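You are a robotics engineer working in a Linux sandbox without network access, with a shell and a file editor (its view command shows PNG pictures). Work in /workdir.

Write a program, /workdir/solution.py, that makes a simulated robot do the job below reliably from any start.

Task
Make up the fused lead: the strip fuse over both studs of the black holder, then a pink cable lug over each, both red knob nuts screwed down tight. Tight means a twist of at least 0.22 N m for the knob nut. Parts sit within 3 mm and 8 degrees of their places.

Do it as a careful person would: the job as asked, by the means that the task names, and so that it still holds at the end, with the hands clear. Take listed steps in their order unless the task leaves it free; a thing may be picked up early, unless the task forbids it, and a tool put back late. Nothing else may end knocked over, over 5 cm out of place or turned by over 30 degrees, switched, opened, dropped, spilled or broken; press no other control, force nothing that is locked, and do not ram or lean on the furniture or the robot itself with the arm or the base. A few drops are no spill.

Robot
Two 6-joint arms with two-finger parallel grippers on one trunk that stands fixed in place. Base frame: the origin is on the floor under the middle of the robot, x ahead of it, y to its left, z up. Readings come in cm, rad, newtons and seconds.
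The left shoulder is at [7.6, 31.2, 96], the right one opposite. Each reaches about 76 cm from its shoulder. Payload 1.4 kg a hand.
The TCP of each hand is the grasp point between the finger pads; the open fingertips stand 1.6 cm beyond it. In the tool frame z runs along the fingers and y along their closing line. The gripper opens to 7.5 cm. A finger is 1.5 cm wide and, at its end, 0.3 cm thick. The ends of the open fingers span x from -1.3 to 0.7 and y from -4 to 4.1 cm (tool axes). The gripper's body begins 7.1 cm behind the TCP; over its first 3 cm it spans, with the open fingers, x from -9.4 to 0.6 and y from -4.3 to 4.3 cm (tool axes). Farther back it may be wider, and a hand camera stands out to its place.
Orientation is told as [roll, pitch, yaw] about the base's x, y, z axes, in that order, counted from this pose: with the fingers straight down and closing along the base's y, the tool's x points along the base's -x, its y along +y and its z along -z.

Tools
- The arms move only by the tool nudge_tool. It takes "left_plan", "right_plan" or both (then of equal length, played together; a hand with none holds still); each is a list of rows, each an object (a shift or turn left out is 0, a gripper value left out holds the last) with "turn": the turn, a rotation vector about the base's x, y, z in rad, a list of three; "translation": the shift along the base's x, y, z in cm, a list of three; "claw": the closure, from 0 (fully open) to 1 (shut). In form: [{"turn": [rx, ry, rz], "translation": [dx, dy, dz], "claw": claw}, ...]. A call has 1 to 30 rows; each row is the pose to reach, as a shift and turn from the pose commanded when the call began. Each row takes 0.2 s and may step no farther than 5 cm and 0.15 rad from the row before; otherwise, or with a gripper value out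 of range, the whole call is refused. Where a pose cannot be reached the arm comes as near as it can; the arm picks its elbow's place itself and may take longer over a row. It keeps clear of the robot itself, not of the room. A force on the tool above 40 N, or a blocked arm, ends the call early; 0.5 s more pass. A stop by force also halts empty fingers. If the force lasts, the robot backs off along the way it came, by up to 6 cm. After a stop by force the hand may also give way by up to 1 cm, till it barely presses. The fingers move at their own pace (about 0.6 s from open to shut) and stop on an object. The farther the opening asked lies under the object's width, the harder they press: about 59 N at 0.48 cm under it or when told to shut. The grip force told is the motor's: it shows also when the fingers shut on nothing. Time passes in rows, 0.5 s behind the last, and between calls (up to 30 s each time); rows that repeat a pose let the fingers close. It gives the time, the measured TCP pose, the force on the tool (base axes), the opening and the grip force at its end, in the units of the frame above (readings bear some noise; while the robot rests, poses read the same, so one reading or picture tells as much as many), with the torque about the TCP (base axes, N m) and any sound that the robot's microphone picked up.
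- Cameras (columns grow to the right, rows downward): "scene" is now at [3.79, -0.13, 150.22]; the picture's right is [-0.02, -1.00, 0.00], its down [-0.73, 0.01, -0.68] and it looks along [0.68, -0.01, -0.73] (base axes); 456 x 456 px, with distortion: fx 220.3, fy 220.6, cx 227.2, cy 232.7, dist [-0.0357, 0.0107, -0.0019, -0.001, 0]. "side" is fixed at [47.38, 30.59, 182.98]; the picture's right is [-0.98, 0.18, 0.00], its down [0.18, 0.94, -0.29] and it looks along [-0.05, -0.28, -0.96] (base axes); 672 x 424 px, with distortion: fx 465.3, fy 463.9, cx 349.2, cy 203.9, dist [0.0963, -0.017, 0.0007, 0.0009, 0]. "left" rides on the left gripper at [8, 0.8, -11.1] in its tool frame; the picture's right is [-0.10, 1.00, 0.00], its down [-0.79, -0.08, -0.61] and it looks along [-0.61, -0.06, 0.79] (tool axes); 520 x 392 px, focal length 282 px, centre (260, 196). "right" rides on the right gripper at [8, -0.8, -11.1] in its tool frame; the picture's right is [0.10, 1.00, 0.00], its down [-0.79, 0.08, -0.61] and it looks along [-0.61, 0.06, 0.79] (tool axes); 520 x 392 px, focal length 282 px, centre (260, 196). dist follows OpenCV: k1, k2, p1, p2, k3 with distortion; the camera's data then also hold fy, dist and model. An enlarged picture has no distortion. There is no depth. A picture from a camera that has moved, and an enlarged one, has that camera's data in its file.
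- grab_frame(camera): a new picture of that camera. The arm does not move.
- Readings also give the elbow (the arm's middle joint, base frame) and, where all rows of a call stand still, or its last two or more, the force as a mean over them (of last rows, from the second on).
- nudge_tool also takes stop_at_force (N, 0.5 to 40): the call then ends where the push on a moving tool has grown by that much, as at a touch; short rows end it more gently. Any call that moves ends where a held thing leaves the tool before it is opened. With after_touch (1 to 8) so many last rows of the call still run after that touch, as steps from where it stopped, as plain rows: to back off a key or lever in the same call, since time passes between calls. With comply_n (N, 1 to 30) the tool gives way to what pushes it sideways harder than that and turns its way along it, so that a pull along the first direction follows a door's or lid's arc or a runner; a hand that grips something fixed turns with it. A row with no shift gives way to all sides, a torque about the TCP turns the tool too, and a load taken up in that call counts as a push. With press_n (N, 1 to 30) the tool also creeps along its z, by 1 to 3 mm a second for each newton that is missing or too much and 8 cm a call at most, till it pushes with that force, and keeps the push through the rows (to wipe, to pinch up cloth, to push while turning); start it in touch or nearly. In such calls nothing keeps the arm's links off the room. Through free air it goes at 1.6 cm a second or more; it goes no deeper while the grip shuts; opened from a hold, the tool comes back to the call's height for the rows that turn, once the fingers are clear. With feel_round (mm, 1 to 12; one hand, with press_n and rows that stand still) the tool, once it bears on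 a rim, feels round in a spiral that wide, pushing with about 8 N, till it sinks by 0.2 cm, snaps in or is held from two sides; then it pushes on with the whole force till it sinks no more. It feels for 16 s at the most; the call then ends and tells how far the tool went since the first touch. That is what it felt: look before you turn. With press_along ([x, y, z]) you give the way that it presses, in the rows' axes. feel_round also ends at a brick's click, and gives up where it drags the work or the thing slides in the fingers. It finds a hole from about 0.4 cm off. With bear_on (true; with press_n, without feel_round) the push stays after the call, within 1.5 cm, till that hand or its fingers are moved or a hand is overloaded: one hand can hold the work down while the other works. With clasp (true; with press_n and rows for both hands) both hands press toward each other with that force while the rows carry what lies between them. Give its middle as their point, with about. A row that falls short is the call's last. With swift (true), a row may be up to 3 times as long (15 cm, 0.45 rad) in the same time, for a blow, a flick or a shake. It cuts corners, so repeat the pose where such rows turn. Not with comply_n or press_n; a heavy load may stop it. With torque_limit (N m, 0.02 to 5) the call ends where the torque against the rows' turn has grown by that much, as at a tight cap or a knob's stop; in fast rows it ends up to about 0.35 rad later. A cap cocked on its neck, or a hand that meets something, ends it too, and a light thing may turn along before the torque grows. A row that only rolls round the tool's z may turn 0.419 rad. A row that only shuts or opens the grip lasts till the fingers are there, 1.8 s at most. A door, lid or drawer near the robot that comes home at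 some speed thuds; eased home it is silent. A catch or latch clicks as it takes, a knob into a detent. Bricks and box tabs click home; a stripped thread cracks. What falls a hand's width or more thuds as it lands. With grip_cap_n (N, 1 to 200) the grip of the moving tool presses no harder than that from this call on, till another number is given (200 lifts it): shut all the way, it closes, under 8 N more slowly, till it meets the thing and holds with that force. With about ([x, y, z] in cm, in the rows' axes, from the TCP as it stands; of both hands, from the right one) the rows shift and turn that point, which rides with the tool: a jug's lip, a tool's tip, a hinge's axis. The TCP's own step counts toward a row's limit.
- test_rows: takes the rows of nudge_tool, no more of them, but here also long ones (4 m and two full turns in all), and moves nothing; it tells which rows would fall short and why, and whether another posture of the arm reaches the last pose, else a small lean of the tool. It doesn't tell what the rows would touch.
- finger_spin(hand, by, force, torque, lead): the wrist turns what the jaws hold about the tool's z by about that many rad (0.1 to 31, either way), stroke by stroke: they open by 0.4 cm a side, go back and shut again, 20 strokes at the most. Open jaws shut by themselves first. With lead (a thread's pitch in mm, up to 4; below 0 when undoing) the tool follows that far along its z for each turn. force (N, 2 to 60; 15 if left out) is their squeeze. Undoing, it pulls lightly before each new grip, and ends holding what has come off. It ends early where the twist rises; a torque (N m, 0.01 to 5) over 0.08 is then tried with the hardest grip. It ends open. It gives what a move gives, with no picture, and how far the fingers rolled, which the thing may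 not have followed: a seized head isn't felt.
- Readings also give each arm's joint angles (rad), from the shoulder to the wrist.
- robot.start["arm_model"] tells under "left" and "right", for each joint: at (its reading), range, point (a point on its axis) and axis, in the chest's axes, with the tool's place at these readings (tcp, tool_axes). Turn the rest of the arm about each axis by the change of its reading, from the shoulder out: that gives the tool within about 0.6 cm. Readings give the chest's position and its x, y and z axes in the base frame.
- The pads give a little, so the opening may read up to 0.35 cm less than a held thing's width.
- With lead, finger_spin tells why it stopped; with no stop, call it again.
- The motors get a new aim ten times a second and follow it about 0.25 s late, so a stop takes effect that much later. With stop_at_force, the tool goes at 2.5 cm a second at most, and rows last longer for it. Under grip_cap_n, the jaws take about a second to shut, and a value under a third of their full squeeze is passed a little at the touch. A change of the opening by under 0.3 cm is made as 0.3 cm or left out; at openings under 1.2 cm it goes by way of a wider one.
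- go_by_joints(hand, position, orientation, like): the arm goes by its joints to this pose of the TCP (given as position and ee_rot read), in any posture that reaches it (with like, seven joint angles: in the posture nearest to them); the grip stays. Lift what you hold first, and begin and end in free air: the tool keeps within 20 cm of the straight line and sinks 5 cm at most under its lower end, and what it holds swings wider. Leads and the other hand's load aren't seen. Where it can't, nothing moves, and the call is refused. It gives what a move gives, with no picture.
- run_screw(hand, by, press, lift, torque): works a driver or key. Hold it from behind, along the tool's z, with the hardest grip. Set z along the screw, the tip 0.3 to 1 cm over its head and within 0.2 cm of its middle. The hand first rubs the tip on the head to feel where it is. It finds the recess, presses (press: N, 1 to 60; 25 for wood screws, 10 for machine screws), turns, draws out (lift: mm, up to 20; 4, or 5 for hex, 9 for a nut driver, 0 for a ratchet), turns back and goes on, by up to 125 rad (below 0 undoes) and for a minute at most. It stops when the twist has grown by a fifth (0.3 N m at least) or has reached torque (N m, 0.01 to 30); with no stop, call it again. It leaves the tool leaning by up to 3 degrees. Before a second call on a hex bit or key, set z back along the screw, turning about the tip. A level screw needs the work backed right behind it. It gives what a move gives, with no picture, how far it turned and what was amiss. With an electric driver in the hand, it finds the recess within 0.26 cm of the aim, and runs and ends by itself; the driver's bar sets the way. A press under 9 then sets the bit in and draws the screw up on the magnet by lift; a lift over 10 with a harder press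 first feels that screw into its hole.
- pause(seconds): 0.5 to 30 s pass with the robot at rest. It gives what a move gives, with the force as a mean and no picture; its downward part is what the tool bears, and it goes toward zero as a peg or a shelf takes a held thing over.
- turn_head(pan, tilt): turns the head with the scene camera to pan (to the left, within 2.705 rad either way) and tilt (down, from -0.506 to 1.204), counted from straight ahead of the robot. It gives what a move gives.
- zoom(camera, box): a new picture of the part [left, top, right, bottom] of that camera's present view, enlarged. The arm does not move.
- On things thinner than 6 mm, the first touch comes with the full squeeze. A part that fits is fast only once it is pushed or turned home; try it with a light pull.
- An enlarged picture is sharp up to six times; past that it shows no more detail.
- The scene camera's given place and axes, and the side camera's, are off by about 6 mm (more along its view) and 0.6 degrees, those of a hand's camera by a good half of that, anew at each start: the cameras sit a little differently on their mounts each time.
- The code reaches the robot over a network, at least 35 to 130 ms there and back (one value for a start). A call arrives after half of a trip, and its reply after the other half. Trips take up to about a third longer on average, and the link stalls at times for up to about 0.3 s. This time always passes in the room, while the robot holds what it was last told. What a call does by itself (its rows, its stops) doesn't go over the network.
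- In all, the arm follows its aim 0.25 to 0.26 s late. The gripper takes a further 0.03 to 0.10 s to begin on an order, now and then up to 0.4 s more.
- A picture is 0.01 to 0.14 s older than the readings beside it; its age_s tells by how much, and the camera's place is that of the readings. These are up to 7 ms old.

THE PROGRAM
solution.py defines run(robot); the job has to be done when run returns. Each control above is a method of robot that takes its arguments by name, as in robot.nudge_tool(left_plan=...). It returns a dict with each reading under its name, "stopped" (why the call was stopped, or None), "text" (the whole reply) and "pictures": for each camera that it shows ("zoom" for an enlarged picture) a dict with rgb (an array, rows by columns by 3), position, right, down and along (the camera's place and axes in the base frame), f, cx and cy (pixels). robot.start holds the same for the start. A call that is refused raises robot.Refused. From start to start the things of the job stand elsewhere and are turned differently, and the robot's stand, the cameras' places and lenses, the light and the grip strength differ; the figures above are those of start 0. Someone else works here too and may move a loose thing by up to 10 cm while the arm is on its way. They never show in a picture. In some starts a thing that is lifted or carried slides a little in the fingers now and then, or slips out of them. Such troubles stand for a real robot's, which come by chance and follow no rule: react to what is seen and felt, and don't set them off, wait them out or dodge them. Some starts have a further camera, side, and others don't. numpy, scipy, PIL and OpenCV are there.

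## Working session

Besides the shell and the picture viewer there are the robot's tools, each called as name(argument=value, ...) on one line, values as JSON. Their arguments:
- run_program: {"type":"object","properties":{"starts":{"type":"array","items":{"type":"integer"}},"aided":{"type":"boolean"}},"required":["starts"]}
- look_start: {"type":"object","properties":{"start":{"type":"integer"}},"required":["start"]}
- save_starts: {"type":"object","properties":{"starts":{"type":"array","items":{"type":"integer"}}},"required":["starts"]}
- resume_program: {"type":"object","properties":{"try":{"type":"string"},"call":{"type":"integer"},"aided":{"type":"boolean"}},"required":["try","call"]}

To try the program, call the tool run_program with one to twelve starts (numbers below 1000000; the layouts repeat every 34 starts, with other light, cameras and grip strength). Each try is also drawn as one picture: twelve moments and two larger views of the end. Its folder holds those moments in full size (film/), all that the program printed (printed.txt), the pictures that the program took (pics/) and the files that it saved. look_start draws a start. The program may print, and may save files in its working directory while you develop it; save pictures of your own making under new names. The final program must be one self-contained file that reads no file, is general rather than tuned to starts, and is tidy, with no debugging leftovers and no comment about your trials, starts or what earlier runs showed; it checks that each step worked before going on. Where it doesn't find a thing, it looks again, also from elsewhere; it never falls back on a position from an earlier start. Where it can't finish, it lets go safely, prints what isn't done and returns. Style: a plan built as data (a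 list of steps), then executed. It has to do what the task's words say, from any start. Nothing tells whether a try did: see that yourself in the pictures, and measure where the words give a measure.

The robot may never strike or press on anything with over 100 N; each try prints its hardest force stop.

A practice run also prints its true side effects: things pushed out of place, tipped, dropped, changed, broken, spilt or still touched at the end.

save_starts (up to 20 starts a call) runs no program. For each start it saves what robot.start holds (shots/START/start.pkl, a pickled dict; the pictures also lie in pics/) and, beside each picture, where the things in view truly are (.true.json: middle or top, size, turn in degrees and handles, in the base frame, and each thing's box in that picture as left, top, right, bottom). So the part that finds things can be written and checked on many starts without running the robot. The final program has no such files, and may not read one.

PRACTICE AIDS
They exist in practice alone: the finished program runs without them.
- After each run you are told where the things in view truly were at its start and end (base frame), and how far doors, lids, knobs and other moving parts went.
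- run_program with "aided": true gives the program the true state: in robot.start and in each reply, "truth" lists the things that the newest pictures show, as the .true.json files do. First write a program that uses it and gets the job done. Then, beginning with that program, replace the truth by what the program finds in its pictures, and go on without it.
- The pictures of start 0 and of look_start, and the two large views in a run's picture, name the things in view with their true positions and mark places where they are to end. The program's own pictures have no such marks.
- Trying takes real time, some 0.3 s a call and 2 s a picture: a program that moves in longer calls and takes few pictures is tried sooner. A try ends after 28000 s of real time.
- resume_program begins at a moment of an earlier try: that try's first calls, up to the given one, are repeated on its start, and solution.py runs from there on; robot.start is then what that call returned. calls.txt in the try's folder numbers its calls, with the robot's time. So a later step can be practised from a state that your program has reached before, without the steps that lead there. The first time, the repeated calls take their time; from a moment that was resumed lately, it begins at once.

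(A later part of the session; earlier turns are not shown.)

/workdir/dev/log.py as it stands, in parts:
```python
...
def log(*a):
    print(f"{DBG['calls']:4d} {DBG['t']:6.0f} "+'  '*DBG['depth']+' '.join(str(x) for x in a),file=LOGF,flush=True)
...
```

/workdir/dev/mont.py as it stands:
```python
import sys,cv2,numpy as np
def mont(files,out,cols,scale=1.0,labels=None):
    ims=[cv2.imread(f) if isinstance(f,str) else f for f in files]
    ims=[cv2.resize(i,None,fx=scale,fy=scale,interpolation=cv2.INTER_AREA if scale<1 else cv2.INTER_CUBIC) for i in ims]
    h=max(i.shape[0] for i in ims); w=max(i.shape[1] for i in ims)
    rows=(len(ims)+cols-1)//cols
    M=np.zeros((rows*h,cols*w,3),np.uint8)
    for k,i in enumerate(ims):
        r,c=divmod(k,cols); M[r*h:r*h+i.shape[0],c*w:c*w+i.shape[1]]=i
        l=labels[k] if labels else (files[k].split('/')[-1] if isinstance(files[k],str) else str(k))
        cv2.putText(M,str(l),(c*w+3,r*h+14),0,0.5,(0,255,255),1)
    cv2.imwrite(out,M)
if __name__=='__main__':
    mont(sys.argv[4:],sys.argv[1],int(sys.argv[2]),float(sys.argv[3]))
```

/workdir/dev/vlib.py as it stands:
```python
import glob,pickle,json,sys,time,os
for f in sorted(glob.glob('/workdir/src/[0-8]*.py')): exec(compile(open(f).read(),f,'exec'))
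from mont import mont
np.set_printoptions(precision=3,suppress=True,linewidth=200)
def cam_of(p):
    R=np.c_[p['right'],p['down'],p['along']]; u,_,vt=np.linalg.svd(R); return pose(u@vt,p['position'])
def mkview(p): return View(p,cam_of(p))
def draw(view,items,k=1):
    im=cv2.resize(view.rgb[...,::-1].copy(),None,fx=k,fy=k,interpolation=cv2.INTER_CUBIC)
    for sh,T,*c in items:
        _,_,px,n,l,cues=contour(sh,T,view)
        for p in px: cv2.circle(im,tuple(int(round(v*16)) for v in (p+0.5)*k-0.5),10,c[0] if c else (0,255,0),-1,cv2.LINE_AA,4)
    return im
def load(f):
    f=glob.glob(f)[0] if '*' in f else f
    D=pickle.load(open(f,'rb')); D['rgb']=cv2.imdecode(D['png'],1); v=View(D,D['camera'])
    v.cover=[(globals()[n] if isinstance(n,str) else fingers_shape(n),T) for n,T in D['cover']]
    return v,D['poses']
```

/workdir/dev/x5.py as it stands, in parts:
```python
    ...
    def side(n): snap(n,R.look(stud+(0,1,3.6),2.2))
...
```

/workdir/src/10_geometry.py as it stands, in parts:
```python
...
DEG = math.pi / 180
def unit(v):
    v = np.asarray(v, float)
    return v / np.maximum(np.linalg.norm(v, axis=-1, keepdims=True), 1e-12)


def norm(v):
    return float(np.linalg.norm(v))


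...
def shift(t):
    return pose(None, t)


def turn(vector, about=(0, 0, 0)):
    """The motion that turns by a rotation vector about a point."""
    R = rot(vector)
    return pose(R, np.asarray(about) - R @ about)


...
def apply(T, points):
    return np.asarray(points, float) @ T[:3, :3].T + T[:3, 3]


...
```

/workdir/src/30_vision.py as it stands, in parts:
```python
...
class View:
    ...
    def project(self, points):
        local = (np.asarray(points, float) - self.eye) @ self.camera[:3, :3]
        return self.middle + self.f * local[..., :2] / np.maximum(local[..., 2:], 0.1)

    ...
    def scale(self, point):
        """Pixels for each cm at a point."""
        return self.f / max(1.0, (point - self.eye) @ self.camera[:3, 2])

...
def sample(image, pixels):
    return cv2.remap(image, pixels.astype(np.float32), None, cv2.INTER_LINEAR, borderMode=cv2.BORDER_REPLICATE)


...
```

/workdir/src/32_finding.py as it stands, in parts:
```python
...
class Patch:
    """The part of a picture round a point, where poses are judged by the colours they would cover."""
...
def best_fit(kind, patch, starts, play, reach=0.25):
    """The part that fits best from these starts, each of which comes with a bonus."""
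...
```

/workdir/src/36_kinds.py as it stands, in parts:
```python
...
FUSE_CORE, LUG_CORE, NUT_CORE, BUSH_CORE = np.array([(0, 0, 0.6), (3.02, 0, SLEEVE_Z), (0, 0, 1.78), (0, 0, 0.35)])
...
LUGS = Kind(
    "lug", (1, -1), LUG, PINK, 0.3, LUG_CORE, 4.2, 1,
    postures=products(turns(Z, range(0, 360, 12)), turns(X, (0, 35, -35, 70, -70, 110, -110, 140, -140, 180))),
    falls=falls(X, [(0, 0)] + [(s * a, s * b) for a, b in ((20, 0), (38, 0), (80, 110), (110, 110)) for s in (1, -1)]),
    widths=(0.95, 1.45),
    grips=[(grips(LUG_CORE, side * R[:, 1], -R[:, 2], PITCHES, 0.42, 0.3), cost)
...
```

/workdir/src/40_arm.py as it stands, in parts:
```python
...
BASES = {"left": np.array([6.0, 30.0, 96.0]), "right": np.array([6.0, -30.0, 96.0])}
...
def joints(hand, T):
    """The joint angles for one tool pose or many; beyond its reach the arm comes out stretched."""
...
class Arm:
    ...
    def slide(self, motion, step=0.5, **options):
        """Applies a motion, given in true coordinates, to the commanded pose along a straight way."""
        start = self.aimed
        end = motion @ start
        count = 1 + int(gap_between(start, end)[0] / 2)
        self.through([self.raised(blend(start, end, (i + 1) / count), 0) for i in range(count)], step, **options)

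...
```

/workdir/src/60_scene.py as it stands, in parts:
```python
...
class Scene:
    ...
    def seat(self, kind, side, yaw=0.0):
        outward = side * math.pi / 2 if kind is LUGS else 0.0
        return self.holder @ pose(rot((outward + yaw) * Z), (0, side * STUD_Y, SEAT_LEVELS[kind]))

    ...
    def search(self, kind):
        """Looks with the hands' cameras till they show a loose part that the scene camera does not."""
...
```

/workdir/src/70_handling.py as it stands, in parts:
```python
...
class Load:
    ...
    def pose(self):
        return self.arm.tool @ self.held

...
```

```bash
cd /workdir/dev && cat > z9.py <<'E'
from vlib import *
import re,glob
def tool(p,lean,side,x,cam):
    # search orientation matching the logged description
    best=None
    sd=side*DEG; c=np.clip(math.cos(lean*DEG)/math.cos(sd),-1,1)
    xz=math.sqrt(max(0,1-math.cos(lean*DEG)**2-math.sin(sd)**2))*(-1 if cam else 1)
    h=math.sqrt(1-xz*xz); ex=np.array([-h*math.cos(x*DEG),-h*math.sin(x*DEG),xz])
    a=unit(np.cross(ex,Z)); b=np.cross(ex,a)
    for t in np.arange(0,360,.5)*DEG:
        ey=a*math.cos(t)+b*math.sin(t); ez=np.cross(ex,ey)
        e=abs(ey[2]-math.sin(sd))+abs(ez[2]+math.cos(lean*DEG))
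        if best is None or e<best[0]: best=(e,pose(np.c_[ex,ey,ez],p))
    return best[1]
rows=[]
for r in sorted(glob.glob('/workdir/runs/03[1-7]_*')):
    for l in open(r+'/log.txt'):
        m=re.search(r'(go_to_part -> \w+|choose_grip ->) (left|right)',l)
        if not m: continue
        for k,g in enumerate(re.finditer(r'\[([^]]*)\] lean(\d+) side(-?\d+) x(-?\d+)(cam|body)',l)):
            p=np.array(g[1].split(),float)
            if norm((p-BASES[m[2]])[:2])>36: continue
            T=tool(p,int(g[2]),int(g[3]),int(g[4]),g[5]=='cam'); q=joints(m[2],T)
            rows.append((q[2],r.split('/')[-1],l.split()[0],k,m[2],g[0],q.round(2)))
rows.sort(key=lambda x:-x[0])
for x in rows[:22]: print(*x[1:])
E
python3 z9.py
```

```text
Traceback (most recent call last):
  File "/workdir/dev/z9.py", line 17, in <module>
    for l in open(r+'/log.txt'):
             ~~~~^^^^^^^^^^^^^^
FileNotFoundError: [Errno 2] No such file or directory: '/workdir/runs/032_start155/log.txt'
```

```bash
cd /workdir && python3 dev/mont.py dev/m1.png 2 1.3 runs/037_start1117/d068_lug.jpg runs/037_start1117/d073_lug.jpg runs/037_start1136/film/07_323s.png runs/037_start1121/d06[0-9]_lug.jpg 2>&1 | tail -1; ls runs/037_start1121/*lug.jpg | tail -4;  python3 dev/mont.py dev/m1.png 2 1.3 runs/037_start1117/d068_lug.jpg runs/037_start1117/d073_lug.jpg $(ls runs/037_start1121/*lug.jpg | tail -2)
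```

```text
runs/037_start1121/d073_lug.jpg
runs/037_start1121/d074_lug.jpg
runs/037_start1121/d077_lug.jpg
runs/037_start1121/d078_lug.jpg
```

View /workdir/dev/m1.png

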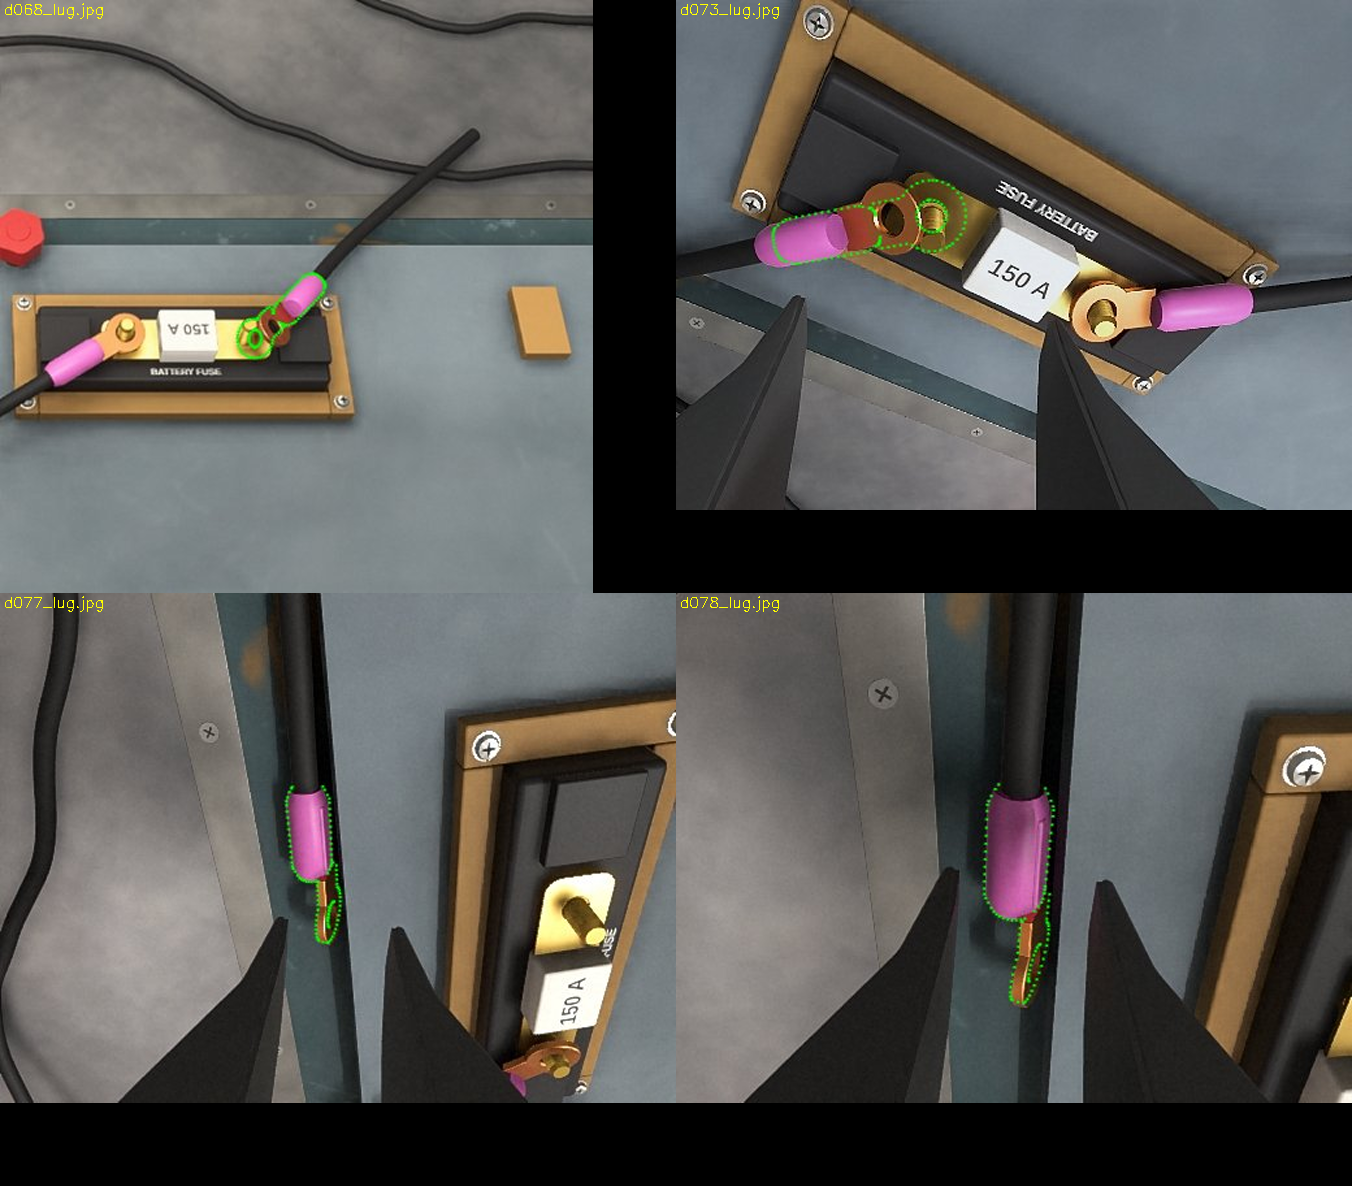

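```bash
cd /workdir/dev && sed -i "s#glob.glob('/workdir/runs/03\[1-7\]_\*')#glob.glob('/workdir/runs/03[1367]_*')#" z9.py && python3 z9.py; cd ..; sed -n 80,125p src/32_finding.py; sed -n 1,45p src/30_vision.py; cat dev/vlib.py
```

```text
037_start1170 129 1 right [ 28.1  -22.8   81.73] lean47 side46 x-53body [-0.29  0.06  2.93 -0.33  0.69 -0.87]
037_start1136 186 0 right [ 32.67 -11.62  81.66] lean46 side-46 x149cam [ 0.56  0.13  2.88 -0.61  0.33  1.91]
031_start164 271 0 right [ 29.13 -13.03  81.32] lean55 side-2 x72cam [ 0.35  0.06  2.86 -0.54  0.65  0.61]
037_start1136 230 0 right [ 31.88 -13.52  81.64] lean46 side46 x-41body [ 0.21  0.19  2.78 -0.51  0.45 -1.09]
037_start1189 147 0 left [27.99  6.19 81.64] lean34 side-33 x54body [-0.64  0.11  2.7  -0.26 -0.1   1.65]
037_start1136 159 0 right [ 32.6  -13.02  81.65] lean41 side41 x-42cam [ 0.26  0.17  2.69 -0.35  0.37 -1.11]
037_start1155 157 0 left [29.28  5.21 81.66] lean37 side-36 x52body [-0.63  0.17  2.68 -0.34 -0.13  1.62]
037_start1136 259 0 right [ 22.3  -19.82  81.37] lean12 side-2 x94cam [ 0.61 -0.12  2.63  0.49  0.16  1.01]
031_start146 449 0 right [ 18.24 -10.72  80.41] lean19 side18 x-0body [ 0.66  0.14  2.53  0.35  0.31 -0.69]
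033_start154 252 1 left [29.18 19.33 81.48] lean51 side-0 x-90cam [-0.02  0.18  2.5   0.44 -0.89 -1.54]
037_start1100 147 0 right [ 24.89 -19.6   81.39] lean29 side-24 x84body [ 0.99  0.21  2.5   0.46 -0.51  0.53]
037_start1093 134 0 right [ 22.84 -14.22  81.49] lean2 side-1 x-66body [ 0.54  0.06  2.48  0.61  0.03 -1.69]
036_start178 235 0 left [26.24 25.53 81.27] lean48 side-26 x-37cam [ 0.25  0.22  2.47  0.62 -0.82 -1.17]
036_start141 122 0 right [ 23.71 -14.8   81.54] lean2 side-1 x-65body [ 0.5   0.08  2.46  0.61  0.03 -1.63]
036_start171 582 0 right [22.19 -9.52 80.42] lean22 side22 x4cam [ 0.61  0.2   2.45  0.29  0.33 -0.57]
036_start214 207 0 right [ 17.68 -11.8   80.24] lean15 side12 x7body [ 0.69  0.22  2.43  0.51  0.26 -0.58]
031_start161 231 1 right [ 34.4  -13.2   82.24] lean53 side-6 x98cam [0.23 0.24 2.42 0.1  0.87 1.22]
031_start164 271 1 right [ 30.01 -21.76  81.63] lean36 side-0 x-90body [-0.21  0.37  2.42  0.51  0.61 -1.31]
036_start214 352 0 right [ 17.42 -11.67  80.17] lean14 side10 x5body [ 0.71  0.23  2.42  0.53  0.24 -0.63]
037_start1170 159 0 right [ 29.62 -20.9   81.2 ] lean2 side-2 x112body [ 0.54  0.15  2.39  0.56 -0.01  1.41]
031_start156 301 0 left [29.61 29.05 81.86] lean2 side-0 x-87body [-0.24  0.13  2.39  0.63  0.03 -1.28]
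036_start214 427 1 right [ 28.13 -10.49  82.71] lean30 side-30 x90cam [ 1.05  0.21  2.37  0.28 -0.45  0.59]
def best_fit(kind, patch, starts, play, reach=0.25):
    """The part that fits best from these starts, each of which comes with a bonus."""
    parts = []
    for bonus, T in starts:
        fit = fit_shape(kind.shape, T, [patch.view], reach, play)
        trust = bonus + 0.7 * patch.overlap(kind, fit.pose) + 0.5 * fit.match
        parts.append(Part(kind, fit.pose, trust, patch.view.eye))
    return max(parts, key=lambda part: part.trust)


def identify(kind, view, pixel, ground, guesses=(), finalists=4):
    """The part that best explains the picture at a pixel, lying on the ground or like one of the guesses."""
    lying = []
    for R in kind.postures:
        rise = (R @ kind.core)[2] - (kind.shape.corners @ R[2]).min()
        lying.append(pose(R, ground.meet(view, pixel, rise) - R @ kind.core))
    patch, starts = Patch(view, apply(lying[0], kind.core), kind.radius + 0.7), []
    for T in guesses:
        core = apply(T, kind.core)
        if norm(view.project(core) - pixel) < 2.5 * view.scale(core):
            starts.append((0.03, patch.slide(kind, shift(view.on_level(pixel, core[2]) - core) @ T)[1]))
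    wanted = len(starts) + finalists
    for _, T in sorted((patch.slide(kind, T) for T in lying), key=lambda found: -found[0]):
        if len(starts) < wanted and all(kind.differ(T, other) for _, other in starts):
            starts.append((0.02 * (tilt_of(T) < 0.1), T))
    return best_fit(kind, patch, starts, (0.5, 0.5, 0.25, 0.12, 0.12, 0.2))


def find_holder(view, guess, doubt):
    """Fits the holder to a picture in which it may lie so many cm from the guess."""
    count, scale = round(doubt / 0.6), view.scale(guess[:3, 3])
    starts = []
    for steps in itertools.product(range(-count, count + 1), repeat=2):
        T = shift(view.camera[:3, :2] @ steps * 0.6) @ guess
        _, _, pixels, normals, lengths, cues = contour(HOLDER, T, view)
        if len(pixels) > 10:
            starts.append((find_edges(view, pixels, normals, cues, 0.3 * scale)[1] @ lengths / lengths.sum(), T))
    starts = [T for _, T in sorted(starts, key=lambda start: -start[0])[:4]]
    plays = np.repeat([(1, 0.06), (1, 0.005)], 3, 1) * np.clip(doubt, 0.5, 1)
    fits = [fit_shape(HOLDER, T, [view], min(doubt, 0.5), play, guess) for T in starts for play in plays]
    for fit in fits:    # in a view of a part of it, a turn can pass for a shift
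        fit.match -= 0.4 * gap_between(fit.pose, guess)[1]
    return max(fits, key=lambda fit: fit.match, default=Fit(guess, 0.0, 0.0))


class Grid:
# ---------------------------------------------------------------- fitting shapes to pictures

def band(value, low, high, soft):
    return np.clip(np.minimum(value - low, high - value) / soft + 0.5, 0, 1)


def tints(rgb):
    """For each cue, how surely each pixel has that colour."""
    hue, vivid, bright = cv2.split(cv2.cvtColor(rgb, cv2.COLOR_RGB2HSV))
    hue, bright = wrap(hue, 360), bright / float(np.clip(np.percentile(bright, 80), 0.05, 0.66))
    lit, light = band(bright, 0.18, 99, 0.1), band(vivid, -1, 0.3, 0.06) * band(bright, 1.22, 99, 0.3)
    red = np.maximum(band(hue, -20, 11, 4) * band(vivid, 0.42, 2, 0.1), band(hue, -15, 5, 4) * band(vivid, 0.21, 2, 0.08))
    return {RED: red * lit,
            PINK: band(hue, -85, -22, 6) * band(vivid, 0.27, 2, 0.08) * lit,
            WARM: np.maximum(band(hue, 13, 60, 4) * band(vivid, 0.27, 2, 0.08) * lit, 0.7 * light),
            DARK: band(bright, -1, 0.55, 0.5) * band(vivid, -1, 0.5, 0.1),
            LIGHT: light * band(vivid, -1, 0.2, 0.06)}


class View:
    """A picture without distortion, and the pose of its camera."""

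    def __init__(self, picture, camera):
        self.camera = camera
        self.f, self.middle = picture["f"], np.array([picture["cx"], picture["cy"]]) - 0.5
        self.rgb = np.asarray(picture["rgb"], np.uint8)
        self.size = np.array(self.rgb.shape[1::-1])
        smooth = cv2.GaussianBlur(self.rgb.astype(np.float32) / 255, (0, 0), 0.8)
        self.lab, self.tints = cv2.cvtColor(smooth, cv2.COLOR_RGB2Lab), tints(smooth)
        self.cover = []    # (shape, pose) of what may hide other things

    @property
    def eye(self):
        return self.camera[:3, 3]

    def project(self, points):
        local = (np.asarray(points, float) - self.eye) @ self.camera[:3, :3]
        return self.middle + self.f * local[..., :2] / np.maximum(local[..., 2:], 0.1)

    def ray(self, pixels):
        flat = (np.asarray(pixels, float) - self.middle) / self.f
        return unit(np.concatenate([flat, np.ones_like(flat[..., :1])], -1) @ self.camera[:3, :3].T)

    def on_level(self, pixels, z):
        ray = self.ray(pixels)
import glob,pickle,json,sys,time,os
for f in sorted(glob.glob('/workdir/src/[0-8]*.py')): exec(compile(open(f).read(),f,'exec'))
from mont import mont
np.set_printoptions(precision=3,suppress=True,linewidth=200)
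def cam_of(p):
    R=np.c_[p['right'],p['down'],p['along']]; u,_,vt=np.linalg.svd(R); return pose(u@vt,p['position'])
def mkview(p): return View(p,cam_of(p))
def draw(view,items,k=1):
    im=cv2.resize(view.rgb[...,::-1].copy(),None,fx=k,fy=k,interpolation=cv2.INTER_CUBIC)
    for sh,T,*c in items:
        _,_,px,n,l,cues=contour(sh,T,view)
        for p in px: cv2.circle(im,tuple(int(round(v*16)) for v in (p+0.5)*k-0.5),10,c[0] if c else (0,255,0),-1,cv2.LINE_AA,4)
    return im
def load(f):
    f=glob.glob(f)[0] if '*' in f else f
    D=pickle.load(open(f,'rb')); D['rgb']=cv2.imdecode(D['png'],1); v=View(D,D['camera'])
    v.cover=[(globals()[n] if isinstance(n,str) else fingers_shape(n),T) for n,T in D['cover']]
    return v,D['poses']
```

```bash
cd /workdir/dev && cat > w1.py <<'E'
from vlib import *
import re
items=[]; las=[]
for r in sorted(glob.glob('/workdir/runs/03[1367]_*'))+sorted(glob.glob('/workdir/runs/029_*')):
    L=[re.sub(r'\s+',' ',l) for l in open(r+'/log.txt')]
    for i,l in enumerate(L):
        m=re.search(r'check_seat lug (-?1)',l)
        if m:
            for k in L[i+1:i+6]:
                b=re.search(r'best_fit -> (d\d+) lug .* tr([\d.]+) ERR(\[.*?\])(.*)',k)
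                if b:
                    items.append((r,b[1],int(m[1]),float(b[2]),b[3],b[4])); break
        b=re.search(r'best_fit -> (d\d+) lug .* tr([\d.]+) ERR(\[.*?\])(.*)',l)
        if b and re.search(r'best_fit -> d\d+ nut',L[i-1]) and L[i-1].split()[0]==l.split()[0]:
            las.append((float(b[2]),r.split('/')[-1],b[1],b[3],b[4]))
pickle.dump(items,open('/tmp/seat.pkl','wb'))
print(len(items),np.percentile([x[3] for x in items],[0,5,10,25,50,90]))
for x in sorted(items,key=lambda x:x[3])[:14]: print(x[0].split('/')[-1],*x[1:])
print(len(las),np.percentile([x[0] for x in las],[0,1,5,10,25,50,90]))
for x in sorted(las)[:25]: print(*x)
E
python3 w1.py
```

```text
127 [0.62  0.74  0.756 0.785 0.81  0.86 ]
037_start1117 d073 -1 0.62 [-0.58 0.87 -0.13]  true y-37 t32 
031_start157 d233 -1 0.71 [ 0.08 0.02 -0.08]  true y-40 t16 
031_start155 d037 1 0.72 [ 0.16 0.11 -0.27]  true y40 t23 
036_start167 d069 -1 0.72 [ 0.02 -0.02 -0.05]  true y-41 t17 
036_start171 d172 -1 0.73 [-0.06 -0.04 -0.01]  true y-142 t21 
029_start1066 d089 -1 0.73 [-0.18 -0.09 -0.24]  true y-163 t24 
037_start1115 d065 -1 0.74 [ 0.03 -0.13 -0.14]  true y-39 t17 
029_start102 d058 1 0.74 [ 0.2 0.22 -0.14]  true y40 t16 
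029_start1060 d062 -1 0.74 [ 0.24 -0.18 -0.27]  true y-40 t24 
036_start148 d055 -1 0.75 [-0.08 0.15 0.17]  true y-164 t24 
036_start166 d055 1 0.75 [-0.03 0.07 0.1 ]  true y153 t10 
036_start197 d041 1 0.75 [ 0.06 -0.01 0.03]  true y43 t19 
029_start1066 d045 1 0.75 [ 0.1 0.09 -0.08]  true y40 t16 
031_start139 d076 -1 0.76 [-0.07 0.11 0.16]  true y-142 t11 
856 [0.36  0.531 0.617 0.65  0.74  0.78  0.83 ]
0.36 037_start1117 d119 [-3.6 -0.14 2.49]  true y-77 t105 
0.43 031_start165 d153 [-0.05 -0.01 0.26]  true y-35 t21 
0.46 031_start165 d132 [-0.03 -0.06 0.14]  true y-43 t18 
0.47 031_start165 d136 [-0.03 -0.06 0.14]  true y-43 t18 
0.49 037_start1100 d106 [-0.02 -0.11 0.37]  true y-30 t22 
0.51 029_start107 d172 [-0.05 -0.04 0.25]  true y-36 t17 
0.51 031_start143 d134 [-0.1 -0.18 0.27]  true y-37 t17 
0.52 029_start107 d148 [-0.13 -0.13 0.24]  true y-40 t17 
0.52 029_start107 d152 [-0.13 -0.13 0.24]  true y-40 t17 
0.54 031_start143 d110 [-0.11 -0.1 0.26]  true y-40 t17 
0.54 031_start143 d114 [-0.11 -0.1 0.26]  true y-40 t17 
0.54 031_start157 d318 [ 0.03 -0.04 0.3 ]  true y-37 t17 
0.57 031_start155 d104 [-0.07 0.21 0.34]  true y30 t21 
0.57 031_start157 d291 [-0.04 -0.02 0.3 ]  true y-40 t16 
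0.57 031_start157 d295 [-0.04 -0.02 0.3 ]  true y-40 t16 
0.57 033_start140 d094 [-0.14 0.2 0.25]  true y34 t20 
0.57 033_start147 d146 [-0.14 -0.19 0.24]  true y-40 t18 
0.58 029_start1060 d103 [-0.01 -0.07 0.17]  true y-44 t16 
0.58 031_start155 d078 [-0.06 0.21 0.36]  true y30 t21 
0.58 031_start155 d080 [-0.06 0.21 0.36]  true y30 t21 
0.58 033_start140 d073 [-0.15 0.11 0.25]  true y34 t20 
0.58 033_start140 d075 [-0.15 0.11 0.26]  true y34 t20 
0.58 033_start163 d119 [-0.18 -0.07 0.17]  true y-42 t16 
0.58 033_start163 d123 [-0.18 -0.07 0.18]  true y-42 t16 
0.58 033_start163 d157 [-0.06 -0.14 0.17]  true y-41 t16 
```

```bash
cd /workdir/dev && cat > w2.py <<'E'
from vlib import *
items=pickle.load(open('/tmp/seat.pkl','rb')); out=[]
for r,d,side,tr,e,t in items:
    v,(T,)=load(f'{r}/{d}_lug.pkl'); patch=Patch(v,apply(T,LUGS.core),LUGS.radius+1.2)
    play=(0.2, 0.2, 0.4, 0.1, 0.1, 0.2)
    on=best_fit(LUGS,patch,[(0,T)],play)
    core=apply(T,LUGS.core)
    g=[patch.slide(LUGS,turn(a*DEG*Z,core)@T@turn(b*DEG*X,LUG_CORE)@shift(c*X)) for a in (0,15,-15) for b in(0,25,-25) for c in (0.8,)]
    g=[x[1] for x in sorted(g,key=lambda x:-x[0])[:4]]
    fits=[best_fit(LUGS,patch,[(0,S)],play) for S in g+[T@shift(1.0*X)]]
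    dist=lambda p: norm(v.project(p.pose[:3,3])-v.project(T[:3,3]))/v.scale(core)
    off=[p.trust for p in fits if dist(p)>0.6]
    # copper share on ring
    hue=cv2.cvtColor(cv2.GaussianBlur(v.rgb.astype(np.float32)/255,(0,0),.8),cv2.COLOR_RGB2HSV)
    ang=np.linspace(60,300,25)*DEG
    px=np.concatenate([v.project(apply(T,np.c_[rr*np.cos(ang),rr*np.sin(ang),0*ang+.15])) for rr in(.65,.75,.85)])
    h=sample(hue[...,0].copy(),px[None])[0]
    out.append((max(off,default=0)-on.trust,r.split('/')[-1],d,round(on.trust,2),np.percentile(h,[25,50,75]).round()))
out.sort(key=lambda x:-x[0])
for o in out[:8]: print(*o)
print()
out.sort(key=lambda x:-x[4][1])
for o in out[:10]: print(*o)
print(np.percentile([o[4][1] for o in out],[0,10,50,90]))
E
time python3 w2.py
```

```text
0.18257673538848207 037_start1117 d073 0.64 [38. 40. 40.]
-0.028957226879283482 037_start1115 d065 0.73 [23. 24. 26.]
-0.033212127404914416 029_start1066 d045 0.75 [25. 25. 26.]
-0.049277373237325506 033_start160 d057 0.77 [23. 24. 24.]
-0.05002875309071275 031_start165 d087 0.75 [21. 23. 23.]
-0.05134820471293888 031_start143 d074 0.78 [21. 22. 23.]
-0.05253420966073441 031_start155 d037 0.72 [20. 23. 24.]
-0.05409651205266097 029_start1060 d062 0.74 [22. 23. 23.]

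-0.3167387451683019 031_start162 d079 0.83 [32. 50. 59.]
-0.18548184740543183 033_start151 d073 0.84 [31. 47. 60.]
0.18257673538848207 037_start1117 d073 0.64 [38. 40. 40.]
-0.34268125791352955 031_start156 d041 0.87 [30. 31. 32.]
-0.3105412522577874 037_start1136 d043 0.84 [29. 30. 31.]
-0.2542547510422437 037_start1117 d044 0.88 [26. 28. 30.]
-0.2985968920177726 031_start156 d095 0.85 [26. 28. 28.]
-0.2811196587528283 031_start164 d072 0.86 [27. 27. 28.]
-0.28961497714771556 033_start180 d081 0.86 [26. 27. 28.]
-0.29218544943536706 037_start1136 d112 0.81 [26. 27. 28.]
[21. 22. 24. 27.]
real	0m15.555s
user	0m15.668s
sys	0m0.194s
```

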